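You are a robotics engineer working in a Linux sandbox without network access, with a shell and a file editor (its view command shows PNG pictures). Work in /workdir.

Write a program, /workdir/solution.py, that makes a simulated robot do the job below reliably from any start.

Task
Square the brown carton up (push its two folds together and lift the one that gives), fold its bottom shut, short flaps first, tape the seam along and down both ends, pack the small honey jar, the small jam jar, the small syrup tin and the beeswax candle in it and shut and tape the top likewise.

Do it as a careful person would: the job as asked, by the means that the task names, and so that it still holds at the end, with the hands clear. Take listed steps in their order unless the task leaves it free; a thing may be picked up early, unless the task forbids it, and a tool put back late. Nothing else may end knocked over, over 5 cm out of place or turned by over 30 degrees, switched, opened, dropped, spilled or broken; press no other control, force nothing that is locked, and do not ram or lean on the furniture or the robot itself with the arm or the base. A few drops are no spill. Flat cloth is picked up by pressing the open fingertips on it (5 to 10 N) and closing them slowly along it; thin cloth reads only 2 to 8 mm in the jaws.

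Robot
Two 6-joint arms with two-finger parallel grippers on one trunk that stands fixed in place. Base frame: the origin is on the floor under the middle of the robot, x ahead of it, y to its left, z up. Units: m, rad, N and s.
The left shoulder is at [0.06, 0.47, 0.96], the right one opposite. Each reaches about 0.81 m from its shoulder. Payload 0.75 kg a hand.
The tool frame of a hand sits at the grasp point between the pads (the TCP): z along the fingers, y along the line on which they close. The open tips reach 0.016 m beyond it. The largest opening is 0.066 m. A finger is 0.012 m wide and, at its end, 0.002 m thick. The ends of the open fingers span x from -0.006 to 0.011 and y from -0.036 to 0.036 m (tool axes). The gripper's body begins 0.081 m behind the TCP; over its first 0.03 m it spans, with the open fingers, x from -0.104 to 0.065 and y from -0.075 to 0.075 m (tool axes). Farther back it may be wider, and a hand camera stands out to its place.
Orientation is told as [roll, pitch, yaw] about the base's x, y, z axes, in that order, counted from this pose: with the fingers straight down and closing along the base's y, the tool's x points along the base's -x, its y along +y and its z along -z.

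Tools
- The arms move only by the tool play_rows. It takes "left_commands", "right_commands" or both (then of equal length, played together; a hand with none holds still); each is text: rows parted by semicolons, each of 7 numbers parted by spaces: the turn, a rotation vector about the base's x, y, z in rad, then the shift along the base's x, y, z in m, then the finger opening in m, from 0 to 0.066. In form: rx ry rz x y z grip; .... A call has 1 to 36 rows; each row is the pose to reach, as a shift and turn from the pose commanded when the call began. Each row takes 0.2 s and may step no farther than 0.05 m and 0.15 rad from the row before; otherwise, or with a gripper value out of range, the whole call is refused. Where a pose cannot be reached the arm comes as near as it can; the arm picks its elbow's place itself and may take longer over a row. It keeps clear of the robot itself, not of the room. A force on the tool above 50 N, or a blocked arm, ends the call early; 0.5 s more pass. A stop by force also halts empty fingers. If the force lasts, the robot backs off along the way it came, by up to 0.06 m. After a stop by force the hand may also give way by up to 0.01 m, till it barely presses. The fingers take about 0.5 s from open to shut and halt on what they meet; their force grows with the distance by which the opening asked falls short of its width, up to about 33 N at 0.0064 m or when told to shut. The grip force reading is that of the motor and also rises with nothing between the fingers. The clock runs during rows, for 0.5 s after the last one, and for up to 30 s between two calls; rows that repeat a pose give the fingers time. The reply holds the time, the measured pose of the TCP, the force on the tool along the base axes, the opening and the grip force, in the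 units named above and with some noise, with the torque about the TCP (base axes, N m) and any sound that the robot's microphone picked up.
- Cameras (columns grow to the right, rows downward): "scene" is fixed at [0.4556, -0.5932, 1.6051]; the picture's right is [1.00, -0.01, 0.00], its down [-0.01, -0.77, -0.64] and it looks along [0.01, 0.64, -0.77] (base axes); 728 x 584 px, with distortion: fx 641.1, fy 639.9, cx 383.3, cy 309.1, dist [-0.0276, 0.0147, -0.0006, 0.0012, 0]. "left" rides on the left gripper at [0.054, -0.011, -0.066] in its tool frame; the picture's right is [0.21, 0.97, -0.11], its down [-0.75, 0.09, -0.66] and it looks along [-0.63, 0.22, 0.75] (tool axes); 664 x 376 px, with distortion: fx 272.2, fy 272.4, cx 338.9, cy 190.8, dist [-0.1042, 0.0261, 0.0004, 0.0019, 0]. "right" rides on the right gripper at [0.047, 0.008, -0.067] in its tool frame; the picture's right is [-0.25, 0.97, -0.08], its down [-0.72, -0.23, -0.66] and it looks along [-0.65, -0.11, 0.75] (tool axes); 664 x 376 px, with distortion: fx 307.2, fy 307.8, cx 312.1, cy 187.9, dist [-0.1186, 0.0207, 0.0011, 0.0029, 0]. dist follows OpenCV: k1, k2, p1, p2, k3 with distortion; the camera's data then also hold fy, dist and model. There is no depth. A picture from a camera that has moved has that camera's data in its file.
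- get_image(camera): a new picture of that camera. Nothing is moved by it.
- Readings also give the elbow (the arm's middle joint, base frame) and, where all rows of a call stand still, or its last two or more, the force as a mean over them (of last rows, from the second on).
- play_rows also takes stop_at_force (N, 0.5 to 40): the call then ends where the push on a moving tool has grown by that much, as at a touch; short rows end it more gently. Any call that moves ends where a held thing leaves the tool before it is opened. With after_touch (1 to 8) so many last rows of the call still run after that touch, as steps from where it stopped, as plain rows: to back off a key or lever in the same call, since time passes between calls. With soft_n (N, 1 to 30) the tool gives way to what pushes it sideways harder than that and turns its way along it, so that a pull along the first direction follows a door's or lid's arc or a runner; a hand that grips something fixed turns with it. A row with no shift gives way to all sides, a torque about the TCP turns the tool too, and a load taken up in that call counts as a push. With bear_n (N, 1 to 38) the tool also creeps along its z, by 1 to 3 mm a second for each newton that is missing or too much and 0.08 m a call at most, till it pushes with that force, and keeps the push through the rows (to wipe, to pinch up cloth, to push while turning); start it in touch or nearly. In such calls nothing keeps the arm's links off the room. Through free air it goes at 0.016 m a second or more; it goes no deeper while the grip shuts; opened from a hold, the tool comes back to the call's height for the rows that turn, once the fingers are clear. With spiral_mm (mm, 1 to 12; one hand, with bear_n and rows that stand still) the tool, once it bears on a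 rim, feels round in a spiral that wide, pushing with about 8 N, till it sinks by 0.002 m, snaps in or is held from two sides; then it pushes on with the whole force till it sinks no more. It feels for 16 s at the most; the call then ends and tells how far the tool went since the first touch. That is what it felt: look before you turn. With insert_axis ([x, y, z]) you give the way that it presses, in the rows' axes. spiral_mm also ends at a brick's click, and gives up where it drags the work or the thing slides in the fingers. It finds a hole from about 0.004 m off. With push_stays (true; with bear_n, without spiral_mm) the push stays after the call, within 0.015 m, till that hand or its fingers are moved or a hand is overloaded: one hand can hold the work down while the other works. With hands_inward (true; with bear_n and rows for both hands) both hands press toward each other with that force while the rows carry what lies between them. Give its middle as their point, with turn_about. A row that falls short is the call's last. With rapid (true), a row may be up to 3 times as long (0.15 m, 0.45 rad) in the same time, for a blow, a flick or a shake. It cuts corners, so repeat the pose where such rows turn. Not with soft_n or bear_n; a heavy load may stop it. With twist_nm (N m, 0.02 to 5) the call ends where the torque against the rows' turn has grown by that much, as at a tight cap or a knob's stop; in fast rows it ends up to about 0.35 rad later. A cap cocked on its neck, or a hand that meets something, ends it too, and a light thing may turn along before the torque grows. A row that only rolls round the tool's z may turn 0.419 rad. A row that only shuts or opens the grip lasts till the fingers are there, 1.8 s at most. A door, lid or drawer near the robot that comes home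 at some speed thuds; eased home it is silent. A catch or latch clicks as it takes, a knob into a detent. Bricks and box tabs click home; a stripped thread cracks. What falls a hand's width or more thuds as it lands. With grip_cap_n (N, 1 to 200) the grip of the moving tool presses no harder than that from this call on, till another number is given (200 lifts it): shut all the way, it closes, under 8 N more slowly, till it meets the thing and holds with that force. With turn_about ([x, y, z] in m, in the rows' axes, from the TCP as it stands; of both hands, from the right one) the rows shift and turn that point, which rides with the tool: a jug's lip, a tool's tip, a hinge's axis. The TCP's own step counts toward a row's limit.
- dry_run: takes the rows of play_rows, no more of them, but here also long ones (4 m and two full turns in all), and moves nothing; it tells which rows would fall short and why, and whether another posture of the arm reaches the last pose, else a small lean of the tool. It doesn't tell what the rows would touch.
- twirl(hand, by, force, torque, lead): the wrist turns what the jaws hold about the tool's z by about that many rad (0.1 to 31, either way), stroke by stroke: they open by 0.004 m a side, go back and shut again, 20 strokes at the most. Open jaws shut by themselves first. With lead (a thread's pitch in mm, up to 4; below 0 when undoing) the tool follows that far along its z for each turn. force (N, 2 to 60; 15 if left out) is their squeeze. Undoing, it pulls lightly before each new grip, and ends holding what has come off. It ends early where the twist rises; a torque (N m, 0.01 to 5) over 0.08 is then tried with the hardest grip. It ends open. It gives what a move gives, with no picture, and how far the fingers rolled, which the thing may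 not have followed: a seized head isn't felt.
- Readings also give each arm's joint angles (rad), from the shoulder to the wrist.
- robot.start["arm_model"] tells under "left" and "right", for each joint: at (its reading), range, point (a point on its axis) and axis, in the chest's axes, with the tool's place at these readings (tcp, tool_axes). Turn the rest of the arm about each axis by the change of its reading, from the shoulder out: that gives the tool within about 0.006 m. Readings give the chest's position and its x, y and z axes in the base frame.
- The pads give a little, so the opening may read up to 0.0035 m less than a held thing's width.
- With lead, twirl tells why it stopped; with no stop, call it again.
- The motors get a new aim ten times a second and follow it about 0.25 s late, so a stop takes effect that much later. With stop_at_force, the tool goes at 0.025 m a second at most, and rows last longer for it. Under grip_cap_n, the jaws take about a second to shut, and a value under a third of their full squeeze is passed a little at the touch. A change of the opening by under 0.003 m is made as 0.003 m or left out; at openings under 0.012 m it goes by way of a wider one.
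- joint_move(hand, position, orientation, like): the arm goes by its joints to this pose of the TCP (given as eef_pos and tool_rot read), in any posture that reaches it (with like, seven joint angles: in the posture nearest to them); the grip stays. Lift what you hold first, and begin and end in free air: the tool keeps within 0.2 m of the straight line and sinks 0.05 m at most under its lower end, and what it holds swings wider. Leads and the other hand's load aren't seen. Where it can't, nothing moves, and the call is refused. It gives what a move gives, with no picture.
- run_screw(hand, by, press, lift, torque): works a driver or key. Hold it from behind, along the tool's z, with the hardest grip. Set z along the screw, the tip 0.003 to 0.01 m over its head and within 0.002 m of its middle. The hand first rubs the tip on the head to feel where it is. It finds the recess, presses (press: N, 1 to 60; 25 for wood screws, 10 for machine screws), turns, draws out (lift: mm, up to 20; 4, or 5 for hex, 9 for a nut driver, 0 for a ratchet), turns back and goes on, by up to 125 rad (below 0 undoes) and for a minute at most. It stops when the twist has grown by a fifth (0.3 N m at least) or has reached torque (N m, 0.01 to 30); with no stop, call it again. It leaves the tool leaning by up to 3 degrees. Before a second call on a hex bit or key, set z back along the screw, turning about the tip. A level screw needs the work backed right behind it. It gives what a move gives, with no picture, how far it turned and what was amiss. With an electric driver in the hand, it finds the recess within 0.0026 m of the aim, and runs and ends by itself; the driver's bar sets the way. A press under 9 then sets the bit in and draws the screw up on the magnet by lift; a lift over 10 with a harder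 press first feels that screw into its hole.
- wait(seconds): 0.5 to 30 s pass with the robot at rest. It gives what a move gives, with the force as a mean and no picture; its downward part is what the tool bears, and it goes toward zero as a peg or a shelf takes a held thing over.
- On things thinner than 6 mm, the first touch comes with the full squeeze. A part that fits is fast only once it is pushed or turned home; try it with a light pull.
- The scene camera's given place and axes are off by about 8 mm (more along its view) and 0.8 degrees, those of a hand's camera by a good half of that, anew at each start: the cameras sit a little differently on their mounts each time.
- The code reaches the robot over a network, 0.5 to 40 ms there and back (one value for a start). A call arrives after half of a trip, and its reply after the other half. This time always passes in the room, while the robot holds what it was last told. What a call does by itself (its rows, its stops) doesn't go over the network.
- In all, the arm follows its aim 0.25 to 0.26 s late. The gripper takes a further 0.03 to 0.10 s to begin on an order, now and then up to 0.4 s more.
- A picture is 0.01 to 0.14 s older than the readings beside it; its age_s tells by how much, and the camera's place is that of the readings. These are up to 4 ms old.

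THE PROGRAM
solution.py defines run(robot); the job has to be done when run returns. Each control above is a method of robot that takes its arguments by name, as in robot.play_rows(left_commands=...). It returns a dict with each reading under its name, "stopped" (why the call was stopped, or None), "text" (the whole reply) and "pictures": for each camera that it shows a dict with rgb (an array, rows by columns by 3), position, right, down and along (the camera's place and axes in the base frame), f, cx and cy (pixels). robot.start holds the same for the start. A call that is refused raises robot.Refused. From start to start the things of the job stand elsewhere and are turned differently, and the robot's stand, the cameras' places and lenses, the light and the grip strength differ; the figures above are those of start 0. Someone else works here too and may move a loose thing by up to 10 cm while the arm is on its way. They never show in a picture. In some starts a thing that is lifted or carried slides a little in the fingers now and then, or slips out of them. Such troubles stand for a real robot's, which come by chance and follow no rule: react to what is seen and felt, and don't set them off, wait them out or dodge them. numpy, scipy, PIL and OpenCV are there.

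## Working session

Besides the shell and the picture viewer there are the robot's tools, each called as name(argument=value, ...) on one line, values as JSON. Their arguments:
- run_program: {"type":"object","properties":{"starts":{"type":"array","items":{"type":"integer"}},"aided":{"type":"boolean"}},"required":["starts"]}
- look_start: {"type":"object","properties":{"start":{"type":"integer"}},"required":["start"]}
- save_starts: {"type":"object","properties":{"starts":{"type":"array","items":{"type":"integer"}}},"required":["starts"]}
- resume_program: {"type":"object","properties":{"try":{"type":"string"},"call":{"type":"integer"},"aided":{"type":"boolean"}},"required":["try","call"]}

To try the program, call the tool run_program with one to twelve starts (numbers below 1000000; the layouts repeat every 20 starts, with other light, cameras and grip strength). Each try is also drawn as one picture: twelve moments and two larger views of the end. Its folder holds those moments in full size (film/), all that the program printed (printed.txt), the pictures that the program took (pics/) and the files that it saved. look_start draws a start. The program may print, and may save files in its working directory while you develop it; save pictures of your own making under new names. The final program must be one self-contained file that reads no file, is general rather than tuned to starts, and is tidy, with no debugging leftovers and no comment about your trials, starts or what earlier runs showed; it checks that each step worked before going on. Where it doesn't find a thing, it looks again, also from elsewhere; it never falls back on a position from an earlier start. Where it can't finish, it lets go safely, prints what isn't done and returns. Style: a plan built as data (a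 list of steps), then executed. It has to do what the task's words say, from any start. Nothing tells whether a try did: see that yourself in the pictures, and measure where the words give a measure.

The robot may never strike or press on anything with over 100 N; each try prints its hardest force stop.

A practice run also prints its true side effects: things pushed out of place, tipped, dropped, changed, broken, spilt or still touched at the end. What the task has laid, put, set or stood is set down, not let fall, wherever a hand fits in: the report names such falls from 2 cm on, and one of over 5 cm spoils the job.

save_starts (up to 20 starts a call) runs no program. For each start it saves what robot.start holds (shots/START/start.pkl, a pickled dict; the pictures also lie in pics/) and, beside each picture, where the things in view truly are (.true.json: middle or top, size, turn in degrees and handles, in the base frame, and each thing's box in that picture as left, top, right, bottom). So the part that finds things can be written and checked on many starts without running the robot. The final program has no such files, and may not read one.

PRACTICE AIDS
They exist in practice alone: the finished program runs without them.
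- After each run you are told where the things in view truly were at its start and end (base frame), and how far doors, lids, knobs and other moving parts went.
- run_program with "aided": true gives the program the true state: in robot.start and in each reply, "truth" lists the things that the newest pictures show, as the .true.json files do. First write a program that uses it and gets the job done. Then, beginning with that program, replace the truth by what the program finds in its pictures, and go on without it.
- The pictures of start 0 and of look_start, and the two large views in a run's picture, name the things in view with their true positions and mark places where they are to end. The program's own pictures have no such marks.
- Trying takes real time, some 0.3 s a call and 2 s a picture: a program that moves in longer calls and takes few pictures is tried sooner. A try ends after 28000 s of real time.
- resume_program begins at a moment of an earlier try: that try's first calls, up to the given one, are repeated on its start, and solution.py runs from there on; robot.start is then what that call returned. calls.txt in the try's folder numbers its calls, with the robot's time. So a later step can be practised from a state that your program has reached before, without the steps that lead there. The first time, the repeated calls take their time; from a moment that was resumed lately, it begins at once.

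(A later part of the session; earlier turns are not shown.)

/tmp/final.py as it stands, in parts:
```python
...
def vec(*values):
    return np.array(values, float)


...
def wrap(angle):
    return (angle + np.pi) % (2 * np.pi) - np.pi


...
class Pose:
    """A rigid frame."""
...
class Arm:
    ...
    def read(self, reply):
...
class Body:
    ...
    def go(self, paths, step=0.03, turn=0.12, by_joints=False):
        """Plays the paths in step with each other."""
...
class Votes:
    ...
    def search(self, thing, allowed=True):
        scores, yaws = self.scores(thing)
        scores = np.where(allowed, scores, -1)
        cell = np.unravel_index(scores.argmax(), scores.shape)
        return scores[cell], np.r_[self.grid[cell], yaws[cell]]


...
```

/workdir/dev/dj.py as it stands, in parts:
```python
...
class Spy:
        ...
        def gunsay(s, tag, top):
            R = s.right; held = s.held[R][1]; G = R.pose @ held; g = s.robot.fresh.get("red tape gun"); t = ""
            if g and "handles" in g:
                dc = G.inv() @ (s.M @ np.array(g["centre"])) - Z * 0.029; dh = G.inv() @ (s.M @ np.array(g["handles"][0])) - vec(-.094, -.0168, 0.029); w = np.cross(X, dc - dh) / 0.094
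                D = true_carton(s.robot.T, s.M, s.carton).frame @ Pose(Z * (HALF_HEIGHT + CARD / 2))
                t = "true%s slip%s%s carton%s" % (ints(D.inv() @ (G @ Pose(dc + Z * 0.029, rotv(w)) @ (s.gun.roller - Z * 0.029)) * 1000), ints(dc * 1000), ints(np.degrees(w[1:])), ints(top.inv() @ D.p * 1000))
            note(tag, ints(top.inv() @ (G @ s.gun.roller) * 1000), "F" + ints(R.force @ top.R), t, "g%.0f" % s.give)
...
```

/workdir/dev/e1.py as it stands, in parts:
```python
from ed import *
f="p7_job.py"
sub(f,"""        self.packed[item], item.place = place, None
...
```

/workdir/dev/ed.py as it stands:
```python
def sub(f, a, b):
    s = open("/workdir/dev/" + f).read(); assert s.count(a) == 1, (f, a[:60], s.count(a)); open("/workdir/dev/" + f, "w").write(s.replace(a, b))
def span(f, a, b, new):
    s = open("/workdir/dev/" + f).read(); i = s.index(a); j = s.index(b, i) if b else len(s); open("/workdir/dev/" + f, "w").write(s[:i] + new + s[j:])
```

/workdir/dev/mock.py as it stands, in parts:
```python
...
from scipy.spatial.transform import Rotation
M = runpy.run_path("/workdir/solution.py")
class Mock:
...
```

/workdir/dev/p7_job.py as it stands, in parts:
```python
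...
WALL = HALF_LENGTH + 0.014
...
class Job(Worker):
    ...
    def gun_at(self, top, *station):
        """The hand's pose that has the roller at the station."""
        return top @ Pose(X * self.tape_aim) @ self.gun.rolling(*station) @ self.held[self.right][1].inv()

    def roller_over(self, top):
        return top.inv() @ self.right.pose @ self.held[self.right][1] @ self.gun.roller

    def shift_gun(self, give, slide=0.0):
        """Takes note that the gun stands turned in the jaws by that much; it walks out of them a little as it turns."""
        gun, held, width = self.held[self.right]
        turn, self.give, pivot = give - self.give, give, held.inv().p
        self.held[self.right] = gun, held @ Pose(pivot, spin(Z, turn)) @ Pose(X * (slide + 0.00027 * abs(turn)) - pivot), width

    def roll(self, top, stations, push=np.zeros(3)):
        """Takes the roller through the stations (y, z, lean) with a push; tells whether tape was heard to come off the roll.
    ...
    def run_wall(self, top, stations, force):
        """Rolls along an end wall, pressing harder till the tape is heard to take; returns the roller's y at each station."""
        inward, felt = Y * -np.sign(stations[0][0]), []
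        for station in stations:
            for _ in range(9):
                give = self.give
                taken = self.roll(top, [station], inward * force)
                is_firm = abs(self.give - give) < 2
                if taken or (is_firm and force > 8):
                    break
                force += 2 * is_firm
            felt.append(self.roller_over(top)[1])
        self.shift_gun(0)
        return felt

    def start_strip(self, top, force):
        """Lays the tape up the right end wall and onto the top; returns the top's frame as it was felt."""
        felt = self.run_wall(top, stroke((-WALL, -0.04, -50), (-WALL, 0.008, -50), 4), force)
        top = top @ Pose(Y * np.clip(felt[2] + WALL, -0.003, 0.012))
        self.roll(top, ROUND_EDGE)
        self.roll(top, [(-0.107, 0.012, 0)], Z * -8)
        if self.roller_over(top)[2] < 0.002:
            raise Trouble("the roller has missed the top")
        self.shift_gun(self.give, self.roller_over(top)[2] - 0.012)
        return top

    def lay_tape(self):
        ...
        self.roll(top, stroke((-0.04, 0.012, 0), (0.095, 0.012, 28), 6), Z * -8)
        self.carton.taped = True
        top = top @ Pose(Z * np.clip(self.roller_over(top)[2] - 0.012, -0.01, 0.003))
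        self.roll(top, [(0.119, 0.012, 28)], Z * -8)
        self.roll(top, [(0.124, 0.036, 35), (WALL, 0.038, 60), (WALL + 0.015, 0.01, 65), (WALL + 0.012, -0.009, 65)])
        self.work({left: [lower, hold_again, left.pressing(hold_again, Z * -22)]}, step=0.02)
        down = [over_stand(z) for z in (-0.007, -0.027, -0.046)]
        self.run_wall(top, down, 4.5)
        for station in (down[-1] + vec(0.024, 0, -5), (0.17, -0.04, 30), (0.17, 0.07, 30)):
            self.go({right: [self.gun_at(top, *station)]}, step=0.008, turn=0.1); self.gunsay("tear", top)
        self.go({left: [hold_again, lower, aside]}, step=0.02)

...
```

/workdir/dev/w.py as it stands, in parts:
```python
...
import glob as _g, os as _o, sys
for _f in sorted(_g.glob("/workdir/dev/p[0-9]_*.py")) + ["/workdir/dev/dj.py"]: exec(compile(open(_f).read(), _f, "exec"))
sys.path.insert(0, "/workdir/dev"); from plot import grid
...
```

```bash
cd /workdir; python3 - <<'E'
import glob
out=[]
for d in sorted(glob.glob("runs/10[2-7]_*")):
    L=open(d+"/notes.txt").read().split("\n")
    for i,l in enumerate(L):
        if l.startswith("MARK laid"):
            r=[x for x in L[:i] if x.startswith("roll")][-2:]
            out.append((int(r[0].split("g")[-1]), int(r[1].split("g")[-1])))
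print(sorted(out))
E
```

```text
[(-21, -14), (-21, -10), (-20, -15), (-20, -14), (-19, -17), (-19, -13), (-19, -10), (-19, -1), (-18, -4), (-18, -4), (-17, -11), (-17, -10), (-17, -10), (-17, -4), (-17, -4), (-16, -13), (-16, -11), (-16, -10), (-16, -4), (-16, -4), (-16, -4), (-15, -14), (-15, -10), (-15, -10), (-13, -10), (-11, -11), (-11, -11), (-8, -8), (-7, -7), (-6, -6), (-5, -5), (-4, -4), (-4, -4), (-4, -4), (-2, -4), (-2, -2), (-2, -2), (-1, -1), (-1, -1), (-1, -1), (-1, -1), (-1, -1), (-1, -1), (-1, -1), (-1, -1), (-1, -1), (0, 0), (0, 0), (0, 0), (0, 0), (0, 0), (0, 0), (0, 0), (0, 0), (0, 0), (0, 0), (0, 0), (0, 0), (0, 0), (0, 0), (0, 0), (0, 0), (0, 0), (0, 0), (0, 0), (0, 0), (0, 0), (0, 0), (0, 0), (0, 0), (0, 0), (0, 0), (0, 0), (0, 0), (0, 0), (0, 0), (0, 0), (0, 0), (0, 0), (0, 0), (0, 0), (0, 0), (0, 0), (0, 0), (0, 0), (0, 0), (0, 0), (0, 0), (0, 0), (0, 0), (0, 0), (0, 0), (0, 0), (0, 0), (0, 0), (0, 0), (0, 0), (0, 0), (0, 0), (0, 0)]
```

```bash
cd /workdir/dev; PYTHONPATH=. python3 - <<'E'
from ed import *
sub("p7_job.py", """        for station in (down[-1] + vec(0.024, 0, -5), (0.17, -0.04, 30), (0.17, 0.07, 30)):
            self.go({right: [self.gun_at(top, *station)]}, step=0.008, turn=0.1); self.gunsay("tear", top)
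""", """        for station in (down[-1] + vec(0.022, 0, -13), (0.175, -0.035, 30), (0.175, 0.07, 30)):
            self.roll(top, [station])
""")
sub("p7_job.py", """            felt.append(self.roller_over(top)[1])
        self.shift_gun(0)
""", """            felt.append(self.roller_over(top)[1])
""")
sub("p7_job.py", """        top = top @ Pose(Y * np.clip(felt[2] + WALL, -0.003, 0.012))
""", """        top = top @ Pose(Y * np.clip(felt[2] + WALL, -0.003, 0.012))
        self.shift_gun(0)
""")
E
./mkd
```

```text
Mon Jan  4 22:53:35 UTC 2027
```

resume_program(try="107_start702", call=362, aided=true)

```text
start 702: the program ran to its end; ended at 938 s after 65 calls; force stops 0; side effects: none; picture: runs/113_start702/film.png
truly, at the start (base frame, m): brown carton middle [0.409, 0.028, 0.732], turned -103.0 degrees; small honey jar middle [0.533, 0.169, 0.765], turned -66.0 degrees; brown carton inside top [0.365, 0.039, 0.819], turned -103.0 degrees; small jam jar middle [0.449, -0.395, 0.762], turned 15.0 degrees; small syrup tin middle [0.36, 0.229, 0.766], turned 24.0 degrees; beeswax candle middle [0.287, -0.338, 0.759], turned -17.0 degrees; brown carton back wall middle [0.37, -0.137, 0.742], turned to 178.0 degrees (shut 90.0, open 0.0); brown carton back top flap middle [0.461, -0.158, 0.742], turned to 0.0 degrees (shut 90.0, open 0.0); brown carton right top flap middle [0.449, -0.192, 0.735], turned to -0.0 degrees (shut 90.0, open 0.0); brown carton back bottom flap middle [0.279, -0.116, 0.742], turned to 0.0 degrees (shut 90.0, open 0.0); brown carton left bottom flap middle [0.329, 0.083, 0.739], turned to 0.0 degrees (shut 90.0, open 0.0); brown carton left wall middle [0.417, 0.063, 0.739], turned to 2.0 degrees (shut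 90.0, open 0.0); brown carton front top flap middle [0.5, 0.007, 0.732], turned to 0.0 degrees (shut 90.0, open 0.0); brown carton front bottom flap middle [0.317, 0.05, 0.732], turned to 0.0 degrees (shut 90.0, open 0.0); brown carton left top flap middle [0.504, 0.042, 0.739], turned to 0.0 degrees (shut 90.0, open 0.0); carton leaflet middle [0.69, -0.249, 0.863], turned -95.0 degrees
truly, at the end (base frame, m): brown carton middle [0.43, -0.029, 0.783], turned -55.0 degrees; red tape gun middle [0.359, -0.514, 0.76], turned -55.0 degrees; brown carton right top flap middle [0.404, -0.147, 0.83], turned to 90.0 degrees (shut 90.0, open 0.0); brown carton right wall middle [0.43, -0.181, 0.783], turned to 87.7 degrees (shut 90.0, open 0.0); brown carton back top flap middle [0.327, -0.109, 0.834], turned to 90.2 degrees (shut 90.0, open 0.0); brown carton back wall middle [0.291, -0.133, 0.783], turned to 92.3 degrees (shut 90.0, open 0.0)
truly, parts that move: brown carton back wall turns from 90 (shut) to 0 (open) degrees: 178 at the start, 92.3 to 178 on the way, 92.3 at the end; brown carton back top flap turns from 90 (shut) to 0 (open) degrees: 0 at the start, 0 to 90.3 on the way, 90.2 at the end; brown carton right top flap turns from 90 (shut) to 0 (open) degrees: -0 at the start, -0 to 90 on the way, 90 at the end; brown carton back bottom flap turns from 90 (shut) to 0 (open) degrees: 0 at the start, 0 to 0 on the way, 0 at the end; brown carton left bottom flap turns from 90 (shut) to 0 (open) degrees: 0 at the start, 0 to 0 on the way, 0 at the end; brown carton left wall turns from 90 (shut) to 0 (open) degrees: 2 at the start, 2 to 87.7 on the way, 87.7 at the end; brown carton front top flap turns from 90 (shut) to 0 (open) degrees: 0 at the start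, 0 to 90.3 on the way, 90.3 at the end; brown carton front bottom flap turns from 90 (shut) to 0 (open) degrees: 0 at the start, 0 to 0 on the way, 0 at the end
resumed 107_start702 aslant 0.0004
reached clear
```

```bash
cd /workdir; grep -B9 -A9 "MARK laid" runs/113_start702/notes.txt | cut -c1-150; n=$(grep "MARK laid" runs/113_start702/notes.txt | cut -d' ' -f4); grep -E "^R ($((n-4))|$((n-3))|$((n-2))|$((n-1))) " runs/113_start702/trace.txt
```

```text
roll (5,135,-17) F(-5,-6,-2) true(7,135,-16) slip(-1,2,0)(0,0) carton(-1,-2,2) g-13
TEXT 46 heard: rip
roll (4,134,-24) F(-7,-8,1) true(7,136,-23) slip(-1,2,0)(0,0) carton(-1,-2,2) g-13
TEXT 47 heard: rip
roll (3,134,-49) F(8,20,-10) true(6,135,-48) slip(-1,2,0)(0,0) carton(-1,-2,2) g-14
roll (6,158,-51) F(8,13,-11) true(7,162,-51) slip(-2,2,0)(0,-1) carton(-1,-2,2) g-14
roll (8,174,-40) F(8,13,-10) true(10,174,-39) slip(-2,3,0)(0,0) carton(-1,-2,2) g-14
TEXT 50 heard: snap
roll (9,172,67) F(0,0,-10) true(10,172,68) slip(-1,2,0)(0,0) carton(-1,-2,2) g-14
MARK laid call 51 t=904.6
hoisted 0.0001 (383,-662,933) F(12,1,-6) true(-311,-426,-65) slip(-19,-1,-55)(48,-1) carton(357,-81,837) g0
put tape gun (0,0,0)
easiest look 0 0
easiest look 0 0
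fit 0.64
track moved0 (1,-1,0) yaw-0 sh2/2 fl(90,90,90,90)/(90,90,90,90)
tape ######################### aim 0.0056
MARK tape:top call 61 t=930.1
MARK clear call 65 t=938.0
R 47 (221,169,911) (-13,5,1) q(162,96,123,124,-118,-218) (2,0,0,-2,0,4) F(-5,21,-10) w0.0253/28
R 48 (214,168,948) (-2,1,-6) q(162,86,129,123,-114,-194) (0,2,0,-1,-1,0) F(-1,15,-11) w0.0253/28
R 49 (236,137,990) (0,2,-6) q(158,68,148,120,-112,-161) (0,2,0,-2,0,1) F(-1,15,-10) w0.0253/28
R 50 (236,137,1095) (1,2,-4) q(158,52,138,134,-104,-190) (0,1,0,-2,0,0) F(0,0,-10) w0.0252/28
```

```bash
cd /workdir/dev; cat p1_sight.py p2_flat.py; sed -n 1,54p p3_things.py; sed -n 101,123p p3_things.py; sed -n 184,320p p3_things.py
```

```text
# ---------------------------------------------------------------- cameras

CARD_TONE = vec(0.19, 0.31, 0.15)


class Camera:
    """A camera, and what is learnt about it: how it truly sits and in what tone it shows the card."""

    def __init__(self, name, arm=None):
        self.name, self.arm = name, arm
        self.errors = np.zeros(6)
        self.cast = np.zeros(3)


class View:
    """One picture, and where it was taken from."""

    def __init__(self, camera, picture):
        self.camera = camera
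        u, _, v = np.linalg.svd(np.column_stack([picture["right"], picture["down"], picture["along"]]))
        self.mount = Pose(picture["position"], u @ v)
        if camera.arm:
            self.mount, self.q = camera.arm.reading.inv() @ self.mount, camera.arm.q
        self.focus = vec(picture["f"], picture.get("fy", picture["f"]))
        self.centre = vec(picture["cx"], picture["cy"])
        self.lens = np.array(picture.get("dist", np.zeros(5)), float)
        self.rgb = np.asarray(picture["rgb"])
        self.smooth = cv2.GaussianBlur(self.rgb.astype(np.float32), (0, 0), 0.8)
        self.size = vec(*self.rgb.shape[1::-1])
        self.free = None

    @property
    def pose(self):
        arm, errors = self.camera.arm, self.camera.errors
        holder = arm.place(self.q) @ TIP.inv() if arm else Pose()
        return holder @ self.mount @ Pose(errors[:3], rotv(errors[3:]))

    def project(self, points, pose=None):
        """Pixels of the points; far outside the picture for those beside or behind the camera."""
        local = (pose or self.pose).inv() @ points
        ahead = local[..., 2] > 0.4 * np.linalg.norm(local, axis=-1)
        x, y = np.moveaxis(local[..., :2] / np.where(ahead, local[..., 2], 1.0)[..., None], -1, 0)
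        k1, k2, p1, p2, k3 = self.lens
        r = x * x + y * y
        swell = 1 + r * (k1 + r * (k2 + r * k3))
        bent = np.stack([x * swell + 2 * p1 * x * y + p2 * (r + 2 * x * x),
                         y * swell + 2 * p2 * x * y + p1 * (r + 2 * y * y)], -1)
        return np.where(ahead[..., None], bent * self.focus + self.centre, -1e4)

    def holds(self, pixels):
        return np.all((pixels > 2) & (pixels < self.size - 3), axis=-1)

    def shows(self, pixels):
        """Whether the pixels lie in the picture and off the robot, which is the grey that reaches in from its border."""
        if self.free is None:
            tones = self.tones(lattice(*map(np.arange, self.size)))
            grey = (greyness(tones) & (tones[..., 2] < 0.15)).astype(np.uint8)
            _, patches = cv2.connectedComponents(np.pad(cv2.morphologyEx(grey, cv2.MORPH_OPEN, np.ones((5, 5))), 1, constant_values=1))
            self.free = cv2.dilate((patches == patches[0, 0]).astype(np.uint8), np.ones((7, 7)))[1:-1, 1:-1] == 0
        return self.free[tuple(np.moveaxis(np.clip(pixels + 0.5, 0, self.size - 1).astype(int), -1, 0))]

    def colours(self, pixels):
        flat = pixels.reshape(-1, 2).astype(np.float32)
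        rows = np.resize(flat, (len(flat) // 256 + 1, 256, 2))
        colours = cv2.remap(self.smooth, rows, None, cv2.INTER_LINEAR, borderMode=cv2.BORDER_REPLICATE)
        return colours.reshape(-1, 3)[:len(flat)].reshape(*pixels.shape[:-1], 3)

    def tones(self, pixels):
        """Logs of red over green, of green over blue and of the brightness, without the camera's cast."""
        red, green, blue = np.moveaxis(np.log(self.colours(pixels) + 4), -1, 0)
        return np.stack([red - green, green - blue, green - math.log(128)], -1) - self.camera.cast


def cardness(tones):
    """How much the tones look like card that faces up, from 0 to 1."""
    off = (tones - CARD_TONE) / vec(0.035, 0.04, 0.25)
    return np.exp(-0.5 * np.sum(off * off, axis=-1) ** 2)


def greyness(tones):
    """Whether the tones may be the robot's own."""
    return np.hypot(tones[..., 0], tones[..., 1]) < 0.15


def lattice(*axes):
    return np.stack(np.meshgrid(*axes, indexing="ij"), -1)


def adjust(unknowns, misses, rounds=2):
    """Robust least squares, in place. Unknowns are (values, expected values, spreads); misses count in their spreads."""
    for _ in range(rounds):
        base, slopes = misses(), []
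        for values, _, spreads in unknowns:
            for i, spread in enumerate(spreads):
                values[i] += spread * 1e-3
                slopes.append((misses() - base) * 1e3)
                values[i] -= spread * 1e-3
        slopes = np.array(slopes)
        weighted = slopes / (1 + (2 * base) ** 2)
        drift = np.concatenate([(values - expected) / spreads for values, expected, spreads in unknowns])
        steps = np.linalg.solve(weighted @ slopes.T + np.eye(len(drift)), -weighted @ base - drift)
        for values, _, spreads in unknowns:
            values += steps[:len(values)] * spreads
            steps = steps[len(values):]


# ---------------------------------------------------------------- the flat carton, and calibration on it

TABLE_GUESS = 0.74
ARM_SPREAD = np.r_[np.radians([1, 0.5, 0.5, 3, 2, 2, 0.5, 0.5, 0.5]), 0.003, 0.003, 0.003]
HAND_CAMERA_SPREAD = np.r_[0.003, 0.003, 0.006, [rad(0.3)] * 3]
SCENE_CAMERA_SPREAD = np.r_[0.005, 0.005, 0.01, [rad(0.5)] * 3]


def flat_outline():
    """Points on the upper edges of the flat carton and the ways out from them, in the frame of its lowest wall."""
    edges = [((-0.045, -0.29), (0.045, -0.29), -Y), ((-0.045, 0.12), (0.045, 0.12), Y)]
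    for s in (-1, 1):
        edges += [((0.137 * s, -0.28), (0.137 * s, -0.06), X * s), ((0.1333 * s, -0.04), (0.1333 * s, 0.11), X * s),
                  ((0.06 * s, -0.288), (0.128 * s, -0.288), -Y), ((0.06 * s, 0.118), (0.125 * s, 0.118), Y),
                  ((0.06 * s, -0.052), (0.128 * s, -0.052), Y)]
    points = [(x, y, np.interp(y, (-0.29, -0.051, -0.049, 0.12), (0.0131, 0.0134, 0.013, 0.0077)), *out)
              for a, b, out in edges for x, y in np.linspace(a, b, round(norm(np.subtract(a, b)) / 0.012) + 1)]
    return np.hsplit(np.array(points), 2)


def table_frame(place):
    x, y, z, yaw = place
    return Pose((x, y, z), rotv(Z * yaw))


def across(view, points, along, out):
    """Pixels of edge points, and unit steps in the picture across the edge toward its outside."""
    pose = view.pose
    pixels = view.project(points, pose)
    run = view.project(points + along * 1e-4, pose) - pixels
    normals = run[:, ::-1] * (1, -1) / (np.linalg.norm(run, axis=1, keepdims=True) + 1e-12)
    outward = np.sum((view.project(points + out * 1e-4, pose) - pixels) * normals, axis=1, keepdims=True)
    return pixels, normals * np.sign(outward)


def learn_cast(camera, views):
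    """The card is the one large patch of even light brown ahead of the robot; its tone tells the camera's cast."""
    grid = lattice(np.arange(0.25, 0.65, 0.01), np.arange(-0.3, 0.3, 0.01), [TABLE_GUESS]).reshape(-1, 3)
    samples = []
    for view in views:
        pixels = view.project(grid)
        samples.append(view.tones(pixels[view.holds(pixels)]) + camera.cast - CARD_TONE)
    samples = np.vstack(samples)
    samples = samples[np.all(np.abs(samples) < (0.17, 0.15, 0.3), axis=1)]
    if len(samples) >= 100:
        scaled = samples / (0.012, 0.012, 0.12)
        crowd = max((np.sum((scaled - trial) ** 2, axis=1) < 1 for trial in scaled[::len(scaled) // 100]), key=np.sum)
        camera.cast = samples[crowd].mean(axis=0)


def rough_flat(views):
    """Slides and turns the flat carton's rectangle over a map of where the pictures show card."""
    cell = 0.01
    grid = lattice(np.arange(0.1, 0.85, cell), np.arange(-0.55, 0.55, cell), [TABLE_GUESS + 0.01])[:, :, 0]
    card, seen = np.zeros(grid.shape[:2]), np.zeros(grid.shape[:2])
    for view in views:
        pixels = view.project(grid)
        tones = view.tones(pixels)
        shown = view.holds(pixels) & ~greyness(tones)
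        card += shown * cardness(tones)
        seen += shown
    votes = (card - 0.4 * seen) / (seen + 1)
    window = lattice(np.arange(-26, 27) * cell, np.arange(-26, 27) * cell, [0])[:, :, 0]
    best = (-1, None)
    for yaw in range(-88, 90, 4):
        inside = np.all(np.abs(window @ spin(Z, yaw)) < (0.135, 0.205, 1), axis=-1)
        score = cv2.filter2D(votes, -1, inside / inside.sum(), borderType=cv2.BORDER_CONSTANT)
        if score.max() > best[0]:
            middle = grid[np.unravel_index(score.argmax(), score.shape)]
            best = (score.max(), np.r_[middle + spin(Z, yaw) @ vec(0, 0.085, -0.01), rad(yaw)])
    return best


def flat_edges(view, frame, reach):
    """Where the card ends in the picture, within reach of each point of the outline."""
    points, out = flat_outline()
    world, out = frame @ points, out @ frame.R.T
    pixels, normals = across(view, world, np.cross(out, Z), out)
    scale = np.sum((view.project(world + out * 1e-3) - pixels) * normals, axis=1) / 1e-3
    offsets = np.linspace(-1, 1, 61) * (reach * scale + 5)[:, None]
    line = pixels[:, None] + offsets[..., None] * normals[:, None]
    tones = view.tones(line)
    card = cardness(tones) * view.holds(line)
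    end = np.cumsum(card - 0.5, axis=1).argmax(axis=1)
    rough = line[np.arange(len(line)), end]
    close = rough[:, None] + np.arange(-3.5, 3.6, 0.25)[:, None] * normals[:, None]
    light = np.exp(view.tones(close)[..., 2])
    drop = light[:, :-4] - light[:, 4:]
    found = close[np.arange(len(line)), drop.argmax(axis=1) + 2]
    beyond = found[:, None] + vec(3, 5, 8)[:, None] * normals[:, None]
    good = (view.holds(pixels) & view.holds(beyond).all(axis=1) & (end > 5) & (end < 58) & (drop.max(axis=1) > 0.04)
            & (cardness(view.tones(found - 4 * normals)) > 0.5) & ~greyness(view.tones(beyond)).any(axis=1) & (scale > 250))
    if reach > 0.008:
        good &= np.abs(points[:, 1] + 0.052) > 1e-4
    cut_face = np.sum((view.project(world - Z * 0.004) - pixels) * normals, axis=1).clip(0)
    return points[good], found[good], (normals / np.hypot(1.5 + reach * scale / 2, cut_face)[:, None])[good]


def fit_flat(views, place, cameras=()):
    """Fits the flat carton's place to its outline in all the views; with cameras, also its height and their and their arms' errors."""
    unknowns = [(place, place.copy(), vec(0.1, 0.1, 0.01 if cameras else 1e-5, 0.5))]
    for camera in cameras:
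        unknowns.append((camera.errors, 0, HAND_CAMERA_SPREAD if camera.arm else SCENE_CAMERA_SPREAD))
        if camera.arm:
            unknowns.append((camera.arm.errors, 0, ARM_SPREAD))

    def misses():
        frame = table_frame(place)
        return np.concatenate([np.sum((view.project(frame @ points) - found) * weights, axis=1)
                               for view, (points, found, weights) in zip(views, edges)])

    for reach in (0.06, 0.04, 0.02, 0.01, 0.005, 0.002, 0.0, 0.0):
        edges = [flat_edges(view, table_frame(place), reach) for view in views]
        adjust(unknowns, misses)
    return edges, misses()


# ---------------------------------------------------------------- loose things

def colour_classes(tones):
    redness, yellowness, light = np.moveaxis(tones, -1, 0)
    return {"red": redness - 0.5 * yellowness > 0.5,
            "yellow": (redness + yellowness + 0.6 * light.clip(0) > 0.95) & (yellowness > redness) & (redness > 0),
            "green": (redness < -0.13) & (yellowness > 0.05),
            "white": greyness(tones) & (light > 0.15)}


def ring(radius, height, x=0.0, y=0.0, count=12):
    angles = np.arange(count) * 2 * np.pi / count
    return np.column_stack([x + radius * np.cos(angles), y + radius * np.sin(angles), np.full(count, height)])


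def stroke(start, end, count=8):
    return np.linspace(start, end, count)


class Solid:
    """A box; with a radius, grown by that much round its upright edges."""

    def __init__(self, pose, half, radius=0.0):
        self.pose, self.half, self.radius = pose, np.array(half, float), radius

    def distance(self, points):
        x, y, z = np.moveaxis(np.abs((points - self.pose.p) @ self.pose.R) - self.half, -1, 0)
        return self.corner(self.corner(x, y) - self.radius, z)

    def hides(self, points, eye):
        """Whether the lines from the eye to the points pass through its box."""
        start, ways = self.pose.inv() @ eye, (points - eye) @ self.pose.R + 1e-9
        ends = np.stack([(self.half - start) / ways, (-self.half - start) / ways])
        enter, leave = ends.min(axis=0).max(axis=-1), ends.max(axis=0).min(axis=-1)
        return (0 < enter) & (enter < leave) & (leave < 1 - 0.003 / np.linalg.norm(ways, axis=-1))

    @staticmethod
    def corner(a, b):
        return np.where((a > 0) & (b > 0), np.hypot(a, b), np.maximum(a, b))


def in_sight(points, eye, solids):
    return ~np.any([solid.hides(points, eye) for solid in solids], axis=0)


class Part:
    """An upright part of a thing: a box of size (length, width), or a cylinder of size (diameter,)."""

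    def __init__(self, size, low, high, x=0.0, y=0.0, shows=True):
        self.size, self.low, self.high, self.middle, self.shows = size, low, high, vec(x, y, 0), shows
        if len(size) == 1:
            self.corners = ring(size[0] * 0.503, 0, x, y, 28)


class Item(Thing):
    """Something to pack. Its first part is its body; the rim is that of the part which shows most from above."""

    weight, vantages = 1.3, [Pose(Z * -0.08)]

    def __init__(self, name, colour, top_weight, parts, yaws=range(1), rim=0):
        probes = [(colour, 0.4, ring(0.018, 0.03)), (colour, top_weight, ring(0.014, 0.062)), (colour, -0.3, ring(0.045, 0.03))]
        super().__init__(name, probes, parts, yaws, parts[rim])
        size, self.height = parts[0].size, parts[-1].high
        self.is_round, self.least_score = len(size) == 1, 0.48 if top_weight < 0 else 0.66
        self.balls = vec(*((side * (size[0] - size[-1]) * 0.6, 0, z, size[-1] / 2)
                           for side in (-1, 1) for z in (size[-1] / 2, self.height - size[-1] / 2)))

    def grips(self):
        """Ways to hold it: the fingertips' pose in its frame, its width there, and a cost."""
        turns = range(0, 360, 15 if self.is_round else 90)
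        return [(Pose(Z * (self.rim.high - 0.01), aim(turn, tilt, roll)) @ TIP, self.parts[0].size[0 if turn % 180 else -1],
                 abs(tilt - 15) / 100 + roll / 1000 + 0.1 * (turn % 180 and not self.is_round))
                for turn in turns for tilt in (5, 15, 22, 30, 42) for roll in (0, 180)]


                found = dict(colour_classes(view.tones(pixels)),
                             edge=np.sum(slope ** 2, axis=2) / (np.sum(np.abs(slope) ** 2, axis=2) + 0.01))
                sums = {name: sums.get(name, 0) + weight * value for name, value in found.items()}
                seen = seen + weight
            self.maps[height] = {name: np.pad(value / np.maximum(seen, 0.5 + len(self.views) / 10), 80) for name, value in sums.items()}
        return self.maps[height]

    def clear_of(self, solids, margin):
        return np.all([solid.distance(self.grid + Z * 0.03) > margin for solid in solids], axis=0)

    def gather(self, name, points, factors):
        votes, (rows, columns) = self.layer(points[0, 2])[name], self.grid.shape[:2]
        shifts = np.round(points[:, :2] / self.CELL).astype(int) + 80
        return sum(votes[i:i + rows, j:j + columns] * factor for (i, j), factor in zip(shifts, factors)).real / len(points)

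    def scores(self, thing):
        """For each cell, how well the thing fits there, and at which yaw."""
        if thing not in self.maps:
            best, yaws = np.full(self.grid.shape[:2], -1.0), np.zeros(self.grid.shape[:2])
            for yaw in thing.yaws:
                turn = spin(Z, yaw).T
                score = sum(self.gather(colour, points @ turn, itertools.repeat(weight)) for colour, weight, points in thing.probes)
                if thing.rim:
                    points, _, out = np.hsplit(thing.rim.outline(Z)[:len(thing.rim.corners)], 3)
                    score = score + self.gather("edge", points @ turn, (out @ turn @ (1, -1j, 0)) ** 2)
                yaws[score > best] = rad(yaw)
                best = np.maximum(best, score)
            self.maps[thing] = best, yaws
        return self.maps[thing]

    def search(self, thing, allowed=True):
        scores, yaws = self.scores(thing)
        scores = np.where(allowed, scores, -1)
        cell = np.unravel_index(scores.argmax(), scores.shape)
        return scores[cell], np.r_[self.grid[cell], yaws[cell]]


def contrasts(colours):
    """Colours on a scale on which a change of hue counts for more than one of brightness."""
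    roots = np.sqrt(colours)
    return roots - 0.6 * roots.mean(axis=-1, keepdims=True)


def strongest_edges(view, points, along, out, reach):
    """For each edge point: the sharpest change of colour across it within reach, the step across, and the change."""
    pixels, normals = across(view, points, along, out)
    span = reach * view.focus[0] / np.linalg.norm(points - view.pose.p, axis=1) + 2
    offsets = np.arange(-math.ceil(span.max()) - 1, math.ceil(span.max()) + 1.1, 0.5)
    colours = contrasts(view.colours(pixels[:, None] + offsets[:, None] * normals[:, None]))
    change = np.linalg.norm(colours[:, 4:] - colours[:, :-4], axis=2)
    offsets = offsets[2:-2]
    best = (change * np.exp(-0.5 * (offsets / span[:, None]) ** 2) * (np.abs(offsets) <= span[:, None])).argmax(axis=1)
    found = pixels + offsets[best, None] * normals
    return found, normals, span, change[np.arange(len(best)), best] * view.shows(pixels) * view.shows(found)


def thing_edges(view, thing, frame, reach):
    rows = np.vstack([part.outline(frame.inv() @ view.pose.p) for part in thing.parts if part.shows])
    points, along, out = np.hsplit(rows, 3)
    found, normals, span, change = strongest_edges(view, frame @ points, along @ frame.R.T, out @ frame.R.T, reach)
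    good = change > 0.5
    return points[good], found[good], (normals / (1 + span / 2)[:, None])[good]


def refine(thing, views, place, reaches):
    """Fits the place to the thing's edges."""
    def misses():
        frame = table_frame(place)
        return np.concatenate([np.sum((view.project(frame @ points, pose) - found) * weights, axis=1)
                               for view, pose, (points, found, weights) in zip(views, poses, edges)])

    poses, expected = [view.pose for view in views], place.copy()
    for reach in reaches:
        edges = [thing_edges(view, thing, table_frame(place), reach) for view in views]
        adjust([(place, expected, vec(0.02, 0.02, 0.0005, 0.5 if len(thing.yaws) > 1 else 1e-4))], misses)


def locate(thing, votes, allowed=True):
    """Finds the thing in the votes' views; tells whether it is there."""
    score, place = votes.search(thing, allowed); note_score(thing, score)
    if score < thing.least_score:
        return False
    if thing.parts:
        views = [view for view in votes.views if view.holds(view.project(place[:3] + Z * 0.03))]
        views = sorted(views, key=lambda view: norm(view.pose.p - place[:3]) / view.focus[0])[:8]
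        refine(thing, views, place, (0.004, 0.002, 0.001))
    thing.place = place
    return True


def bare_table(votes, flat):
    """Where the views agree on bare table top, in the tone that it has round the flat carton, or on card."""
    rim = flat @ (ring(1, 0, count=60) * (0.2, 0.28, 0) - Y * 0.085)
    samples = np.vstack([view.tones(pixels[view.holds(pixels)]) for view in votes.views for pixels in [view.project(rim)]])
    wood = np.median(samples[~greyness(samples)], axis=0)
    bare, seen = 0, 0
    for view in votes.views:
        pixels = view.project(votes.grid)
        tones = view.tones(pixels)
        other = np.any(list(colour_classes(tones).values()), axis=0) | greyness(tones)
        strength = tones[..., :2] @ wood[:2] / (wood[:2] @ wood[:2])
        alike = ((np.linalg.norm(tones[..., :2] - strength[..., None] * wood[:2], axis=-1) < 0.05)
                 & (strength > 0.55) & (strength < 1.35) & (np.abs(tones[..., 2] - wood[2]) < 0.55))
        alike |= cardness(tones) > 0.5
        bare = bare + (view.shows(pixels) & alike)
        seen = seen + (view.shows(pixels) & (alike | ~other))
    return (bare >= 3) & (bare > 0.6 * seen)


def best_run(values):
    """First and last index of the stretch with the greatest sum."""
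    sums = np.r_[0, np.cumsum(values)]
    end = np.argmax(sums - np.minimum.accumulate(sums))
    return np.argmin(sums[:end + 1]), end - 1


def find_table(votes, flat):
    """The table as the rectangle that holds most bare top and least else, and the spots on it that are surely table."""
    bare = bare_table(votes, flat)
    gains, points = np.where(bare[::2, ::2], 1.0, -0.7).ravel(), votes.grid[::2, ::2].reshape(-1, 3) - flat.p
    best = (0, None)
    for yaw in range(-44, 45):
        cells = np.round((points @ spin(Z, yaw))[:, :2] / 0.01).astype(int) + 150
        limits = np.array([(140, 160), (130, 160)])
        for axis in (1, 0, 1, 0):
            band = (cells[:, 1 - axis] >= limits[1 - axis, 0]) & (cells[:, 1 - axis] <= limits[1 - axis, 1])
            profile = np.bincount(cells[band, axis], gains[band])
            limits[axis] = best_run(profile - 1e-6)
        gain = profile[limits[0, 0]:limits[0, 1] + 1].sum()
        if gain > best[0]:
            middle = flat.p + spin(Z, yaw) @ vec(*(limits.mean(axis=1) - 150) * 0.01, -0.4)
            best = (gain, Solid(Pose(middle, spin(Z, yaw)), (*(np.ptp(limits, axis=1) + 1) * 0.005, 0.4)))
    sure = (cv2.blur(bare.astype(float), (31, 31)) > 0.7) & (best[1].distance(votes.grid - Z * 0.1) < -0.055)
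    return best[1], votes.grid[::5, ::5][sure[::5, ::5]]
```

```bash
cd /workdir/dev; cat > mkf <<'E'
#!/usr/bin/env python3
"""the final build: the parts without the notes, wrapped; mkf [target]"""
import ast, glob, re, sys, textwrap
W = 120
s = "".join(open(f).read() for f in sorted(glob.glob("/workdir/dev/p[0-9]_*.py")))
D = r"(?:self\.(?:say|mark|peek|gunsay)|note|note_score)\("
s = re.sub(r"(?m)^ *(?:else: )?" + D + r".*\n", "", s)
s = re.sub(r"(?m); " + D + r".*$", "", s)
def scan(line, stack):
    """break candidates (index, open columns) and the brackets left open"""
    stack, out, q = list(stack), [], None
    for i, c in enumerate(line):
        if q: q = None if c == q else q
        elif c in "\"'": q = c
        elif c in "([{": stack.append(i)
        elif c in ")]}": stack.pop()
        elif c == " " and stack and line[:i].strip(): out.append((i, list(stack)))
    return out, stack
def kind(line, i):
    rest = line[i + 1:]
    for k, words in ((0, ("for ",)), (0.3, ("if ", "and ", "or ")), (0.6, ("+ ", "& ", "| ", "else "))):
        if rest.startswith(words): return k
    if line[i - 1] == "," and not re.search(r"(for|lambda) [\w, ()*]*$", line[:i].rsplit(" in ", 1)[-1]): return 0.4
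out, stack, todo, doc = [], [], s.split("\n"), False
while todo:
    line = todo.pop(0); ind = " " * (len(line) - len(line.lstrip())); t = line.strip()
    if t.count('"""') == 1: doc = not doc
    if t.startswith("#"): out += textwrap.wrap(t[2:], W, initial_indent=ind + "# ", subsequent_indent=ind + "# "); continue
    if doc or '"""' in t:
        if len(line) > W and t.count('"""') == 2: out += textwrap.wrap(t[:-3], W - 8, initial_indent=ind, subsequent_indent=ind) + [ind + '"""']
        else: out += textwrap.wrap(t, W if len(line) <= W else W - 8, initial_indent=ind, subsequent_indent=ind) or [""]
        continue
    if len(line) > W:
        c = [(len(st) * 1.0 + kind(line, i) + 1.5 * (st[-1] + len(line) - i > W) + abs(i - (st[-1] + len(line) - i)) / 400, i, st[-1] + 1)
             for i, st in scan(line, stack)[0] if i <= W and kind(line, i) is not None and i - st[-1] > 10]
        if c:
            _, i, col = min(c); todo.insert(0, " " * col + line[i + 1:]); line = line[:i]
    stack = scan(line, stack)[1]; out.append(line)
t = "\n".join(out)
def shape(x): return re.sub(r"(\\n| )+", "", ast.dump(ast.parse(x)))
assert shape(s) == shape(t)
open(sys.argv[1] if len(sys.argv) > 1 else "/workdir/solution.py", "w").write(t); open("/tmp/unwrapped.py", "w").write(s)
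print(t.count("\n"), "lines; longest", sorted(map(len, out))[-5:])
E
./mkf /tmp/final.py; diff /tmp/unwrapped.py /tmp/final.py | grep '^>' | cut -c3-
```

```text
2289 lines; longest [120, 124, 127, 128, 136]
        """After a stop the robot holds the arm by an aim of its own, which is only roughly known till the next
        swing.
        """
        torque = np.array([(self.place(q + d) @ point - self.place(q) @ point) @ force
                           for d in np.eye(6) * 1e-5]) / 1e-5
            table += [[(a.blend(b, (i + 1) / parts), grip) for (a, _), (b, grip) in zip(last, new)]
                      for i in range(parts)]
        """Whether the pixels lie in the picture and off the robot, which is the grey that reaches in from its
        border.
        """
            _, patches = cv2.connectedComponents(np.pad(cv2.morphologyEx(grey, cv2.MORPH_OPEN, np.ones((5, 5))),
                                                        1, constant_values=1))
    """Robust least squares, in place. Unknowns are (values, expected values, spreads); misses count in their
    spreads.
    """
            & (cardness(view.tones(found - 4 * normals)) > 0.5)
            & ~greyness(view.tones(beyond)).any(axis=1) & (scale > 250))
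    """Fits the flat carton's place to its outline in all the views; with cameras, also its height and their and
    their arms' errors.
    """
            rows += [np.r_[self.corners[i] + Z * z, Z, out[i]]
                     for z in np.arange(self.low + 0.004, self.high - 0.002, 0.006)]
    """Something that stands on the table. Probes (colour, weight, points) find it; its parts' edges place it
    exactly.
    """
        return [] if self.place is None else [Solid(self.frame @ Pose(R=spin(Y, 36)) @ Pose((0.05, 0, 0.165)),
                                                    (0.05, 0.22, 0.165))]
        probes = [(colour, 0.4, ring(0.018, 0.03)), (colour, top_weight, ring(0.014, 0.062)),
                  (colour, -0.3, ring(0.045, 0.03))]
        return [(Pose(Z * (self.rim.high - 0.01), aim(turn, tilt, roll)) @ TIP,
                 self.parts[0].size[0 if turn % 180 else -1],
    balls = vec(*((x, -0.0168, 0.029, 0.018) for x in np.linspace(-0.14, -0.04, 5)),
                *np.c_[ring(0.027, 0.029, 0.037, 0.0095, 6), [0.03] * 6],
        return [(Pose(self.handle, aim(turn, 0, 180)) @ TIP, 0.022, abs(turn) / (5 if self.home else 20))
                for turn in (0, 6, -6, 11, -11)]
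    tin = Item("syrup tin", "green", 0.2,
               [Part((0.052, 0.036), 0.001, 0.062), Part((0.02,), 0.066, 0.071)], range(0, 180, 10))
                                  ("white", -0.3, stroke((0.01, -0.225, 0.01), (0.01, 0.225, 0.01), 2))],
                      yaws=range(-60, 61, 3))
        """The share of each colour, and under "edge" the way that edges run, as a complex number of twice their
        angle.
        """
            self.maps[height] = {name: np.pad(value / np.maximum(seen, 0.5 + len(self.views) / 10), 80)
                                 for name, value in sums.items()}
        return sum(votes[i:i + rows, j:j + columns] * factor
                   for (i, j), factor in zip(shifts, factors)).real / len(points)
                score = sum(self.gather(colour, points @ turn, itertools.repeat(weight))
                            for colour, weight, points in thing.probes)
    samples = np.vstack([view.tones(pixels[view.holds(pixels)])
                         for view in votes.views for pixels in [view.project(rim)]])
        """The fingertips' pose that pinches a long flap from the left (1) or right (-1), at its very end if no
        short flap stands there.
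        """
        return [Solid(Pose(middle, np.column_stack([unit(a), unit(b), unit(np.cross(a, b))])),
                      (norm(a), norm(b), CARD / 2))
    """The way that edges run round each pixel, as a complex number of twice their angle; about 1 long on a
    clear edge.
    """
    """For each shift of the carton and each point on its edges: how clearly a view shows it, or nan where none
    could.
    """
    """Tries places, turns and shears so many steps round those that the carton is thought to have, and keeps
    the best.
    """
    trials = itertools.product(carton.place + np.outer(steps, (0, 0, 0, rad(4))),
                               carton.shear + np.unique(steps // 2)[:, None] * rad(6))
                ((carton.place, vec(0.02, 0.02, 1e-5, 0.1)), (carton.shear, vec(0.1)),
                 (carton.flaps, np.full(4, 1e-4 if carton.taped else 0.05)))]
    """For rows of points across the seam, from one end wall over the top to the other: where the views show
    tape, and where anything.
    """
    seam = np.vstack([stroke((0, -end, -0.022), (0, -end, -0.008), 3),
                      stroke(Y * -0.11, Y * 0.11, 19), stroke((0, end, -0.012), (0, end, -0.038), 3)])
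FINGER_BALLS = vec((0, 0, -0.005, 0.005), (0, 0.003, -0.025, 0.011),
                   (0, 0.006, -0.05, 0.016), (0, 0.008, -0.075, 0.022))
    """How far the joints stay from their ends, and the wrist from straight, at this pose; below 0 it is out of
    reach.
    """
    """Postures that lead the arm from its aim to the end posture by straight ways of the joints, clear of the
    solids.
    """
    needed = np.minimum.reduce([gaps(arm_balls(arm, q, opening), solids) - 0.004 for q in (start, end)]
                               + [np.full(len(solids), margin)])
        for shift in (pose.R[:, 2] * -0.05, Z * 0.04, Z * 0.1 + inward * 0.02,
                      Z * 0.18 + inward * 0.06, Z * 0.1 + inward * 0.12,
    nodes = [start, end] + [q for q in stops if np.all((q > JOINT_LOW) & (q < JOINT_HIGH))
                            and q[4] * np.sign(start[4]) > 0.2]
            heapq.heappush(queue, (so_far + length(path[-1], i) + length(i, 1),
                                   so_far + length(path[-1], i), path + [i]))
HIGH_LOOKS = ((0.26, 0.33, 1.03, 0, 0, 0), (0.40, 0.30, 1.03, 0, 0, 0),
              (0.53, 0.32, 1.04, 0, 5, 0), (0.54, 0.50, 1.04, 0, 10, 0),
            if ease(arm, pose) > 0.05 and gap(arm_balls(arm, arm.joints(pose), OPEN),
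                                              solids) > 0.02 and self.way_to(arm, pose, OPEN):
            self.go({arm: [(mirrored(arm, *place), OPEN)] * 2 for arm in self.arms},
                    by_joints=True, step=0.045, turn=0.14)
        """Looks for the thing round where it was last known; of the yaws at which it looks alike, it keeps the
        nearest.
        """
        total, choice = min(((cost(choice) + number / len(choices) / 2, choice)
                             for number, choice in enumerate(choices)), default=(math.inf, None))
            self.travel(arm, next(expected @ vantage
                                  for vantage in thing.vantages if ease(arm, expected @ vantage) > 0.04), opening)
            grip = min((grip for grip, _, _ in thing.grips()),
                       key=lambda grip: norm((thing.frame @ grip).R - expected.R))
            if norm(pose.p - expected.p) > 0.025 or self.stance_cost(arm, pose, opening,
                                                                     self.obstacles(thing, self.table)) == math.inf:
        """Lifts the hand a little. Where the stretched arm proves too weak for that, it draws the thing in over
        the table.
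        """
        for count, place in enumerate(sorted(HIGH_LOOKS,
                                             key=lambda place: norm(mirrored(arm, *place).p - thing.place[:3]))):
            room, spare = (np.min([solid.distance(points.reshape(-1, 3)).reshape(points.shape[:2]) - thing.balls[:, 3]
                                   for solid in group], axis=(0, 2))
                if norm((pose.p - arm.shoulder)[:2]) < 0.62 and self.stance_cost(arm, pose, opening_for(width),
                                                                                 solids) < 0.3:
        """A frame on the table for the carton, its seam at this azimuth, as near to the robot as the table's
        edge allows.
        """
            return frame @ Pose((0, y, z), aim(90 + pry_turn, np.interp(angle, (55, 116), (32, pry_tilt)),
                                               90)) @ Pose(Y * OPEN / 2)
            return [pry(-0.12 - radius * math.cos(rad(angle)), CARD + radius * math.sin(rad(angle)), angle)
                    for angle, radius in stages]
                "overbend": {right: lift((106, 0.157), (116, 0.157), (125, 0.159),
                                         (131, 0.161), (131, 0.161), (131, 0.161),
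            self.go({arm: [arm.pressing(pose, (inward[arm] - Z * 0.18) * push) + Z * trims[arm]
                           for pose in path + path[-1:]]
                self.views += self.look_at(arm, target, distance, np.clip(heading(target - arm.shoulder),
                                                                          inward - spread, inward + spread), pitch)
                    ((20, 0, 0), (35, 0.2, 0.02), (50, 0.55, 0.02), (65, 0.9, 0.015),
                     (75, 1.05, 0.008), (83, 1.03, 0.002), (90, 1, 0))]
        tilt, y, azimuth = self.easiest(right, tipping,
                                        variants((20, 10, 30, 0), (-0.04, -0.06, -0.09, -0.12), (100, 90)))
        return [arm.pressing(pose, frame.R @ self.carton.resistance(side, frame.inv() @ pose.p, extra))
                for pose in path]
        return [arm.pressing(hold, frame.R @ self.carton.resistance(side, frame.inv() @ pose.p) * (-0.7, -0.7, 0))
                for pose in path]
        """Draws the carton over the table to the target frame by a long flap; the fuller it is, the more it
        trails the hand.
                path = [start.blend(target, share) @ carton.grip(side, deg(carton.flaps[side]), arm.side, tilt, roll)
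                        for share in (*shares, 1)]
            choices = [choice for choice in variants((30, 40, 20, 50, 60), (0, 180))
                       if gap(hand_balls(dragging(*choice)[1], 0.03), others) > 0]
        """With the right hand holding the far flap, pushes the carton square and folds the left short flap so
        far in that it stays down.
        """
        carton, hold = standing(table_frame(self.carton.place) @ Pose(self.carton.skew),
                                0, self.carton.on_flaps), right.goal
                              ((0.066, 0.066, 0.06, 0.046, 0.038), (52, 52, 62, 48, 21),
                               (0.032, 0.028, 0.028, 0.01, 0.002)))
        for angles, opening, extra in (((15, 30), OPEN, 0), ((45, 60, 75, 90), 0.056, 0),
                                       ((105, 120, 133, 145), 0.05, 0), ((145,), 0.05, 0.15)):
            self.work({left: [(pose, opening) for pose in self.bending(left, 1, path, extra)],
                       right: self.against(right, hold, 1, path)}, step=0.01)
        """The left hand turns the far flap over the short ones, which the right hand presses down by turns;
        then the near flap follows.
        """
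            return frame @ Pose(carton.on_flap(side, angle, reach, 0.003) + X * x,
                                spin(X, 16) @ spin(-Y, 15) @ aim(-25, 0))
            return [frame @ Pose(carton.on_flap(0, angle, 0.045, off, -0.02), aim(turn, tilt))
                    for angle, off in ((72, 0.05), (72, 0.003), (90, 0.003))]
            return [frame @ Pose(carton.on_flap(2, angle, np.interp(angle, (45, 90), (0.068, 0.052)), 0.003),
                                 aim(turn, tilt))
        first, *path = [short(3, angle, np.interp(angle, (30, 70), (0.056, 0.066)), 0.045)
                        for angle in np.linspace(deg(carton.flaps[3]) - 30, 96, 7)]
            self.work({right: [short(4 - side, 55, 0.072), short(side, 55, 0.072),
                               right.pressing(short(side, 92, 0.072), Z * -4)]})
        """The hand's pose so high over this one that the gun's nose is free however it sags; from now on the
        arm allows for that.
        """
        """The heavy gun sags in the jaws when it is lifted; now that it hangs, a left fingertip pushes it back
        by its side plate.
        """
            return [Pose(right.pose @ held @ self.gun.sagged(angle) @ self.gun.plate, top.R @ aim(turn, tilt))
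                    for angle in (55, 40, 25, 10, 0)]
        """Takes the roller through the stations (y, z, lean) with a push; tells whether tape was heard to come
        off the roll.
        path = [right.pressing(self.gun_at(top, *station), top.R @ push, held @ self.gun.roller)
                for station in stations]
        self.shift_gun(math.copysign(np.interp(right.width - width, (0.0002, 0.001, 0.0042, 0.0083, 0.014),
                                               (0, 5, 16, 23.5, 32)), -stations[-1][0]))
        """Rolls along an end wall, pressing harder till the tape is heard to take; returns the roller's y at
        each station.
        """
            return [top @ Pose((x, y, z), aim(-130, tilt))
                    for x, y, z in ((0.15, 0.06, 0.05), (0.035, -0.02, 0.03), (0.03, -0.02, 0.002))]
            return next((WALL, z, lean) for lean in range(65, 0, -2)
                        if gap(hand_balls(self.gun_at(top, WALL, z, lean), 0), [STAND]) > 0)
        stages = [(start, 0.109, 0, 0.03), (start, 0.109, 0, 0),
                  *((start.blend(end, turn / 180), 0.195, turn, 0) for turn in range(0, 181, 15)),
        self.work({arm: [arm.pressing(pose, way * arm.side * force) for pose, way in zip(path[1:-1], inward)]
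                   for arm, path in paths.items()})
                return [carton.frame @ Pose(carton.on_flap(side, *stage, -0.004), aim(turn - 90 * arm.side, tilt))
                        for stage in stages]
        slots = [slot for slot in SLOTS[:2 if len(self.packed) < 2 else 4]
                 if all(norm(place.p[:2] - slot) > 0.03 for place in self.packed.values())]
        kinds = {(arm, *grip.R[2].round(2), width): (cost, arm, grip, width)
                 for cost, arm, grip, width in self.grasps(item)[::-1]}
        """Leaves the carton where it is or draws it to where the plan works out, toward that side if it can;
        tells whether it does.
        """
        """Checks that the spot where the item was felt to stand lies between the carton's walls as they are now
        seen.
        """
            return [gap(hand_balls(arm.pose + shift * share, arm.width), self.obstacles())
                    for share in (0, 0.25, 0.5, 0.75, 1)]
                Step(f"fold the {face}'s other flaps", job.fold_long,
                     partial(job.expect, 6, HALF_DOWN, DOWN_IN, HALF_DOWN, DOWN_IN)),
            *(Step(f"pack the {item.name}", partial(job.pack, item), partial(job.check_packed, item))
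              for item in job.items),
```

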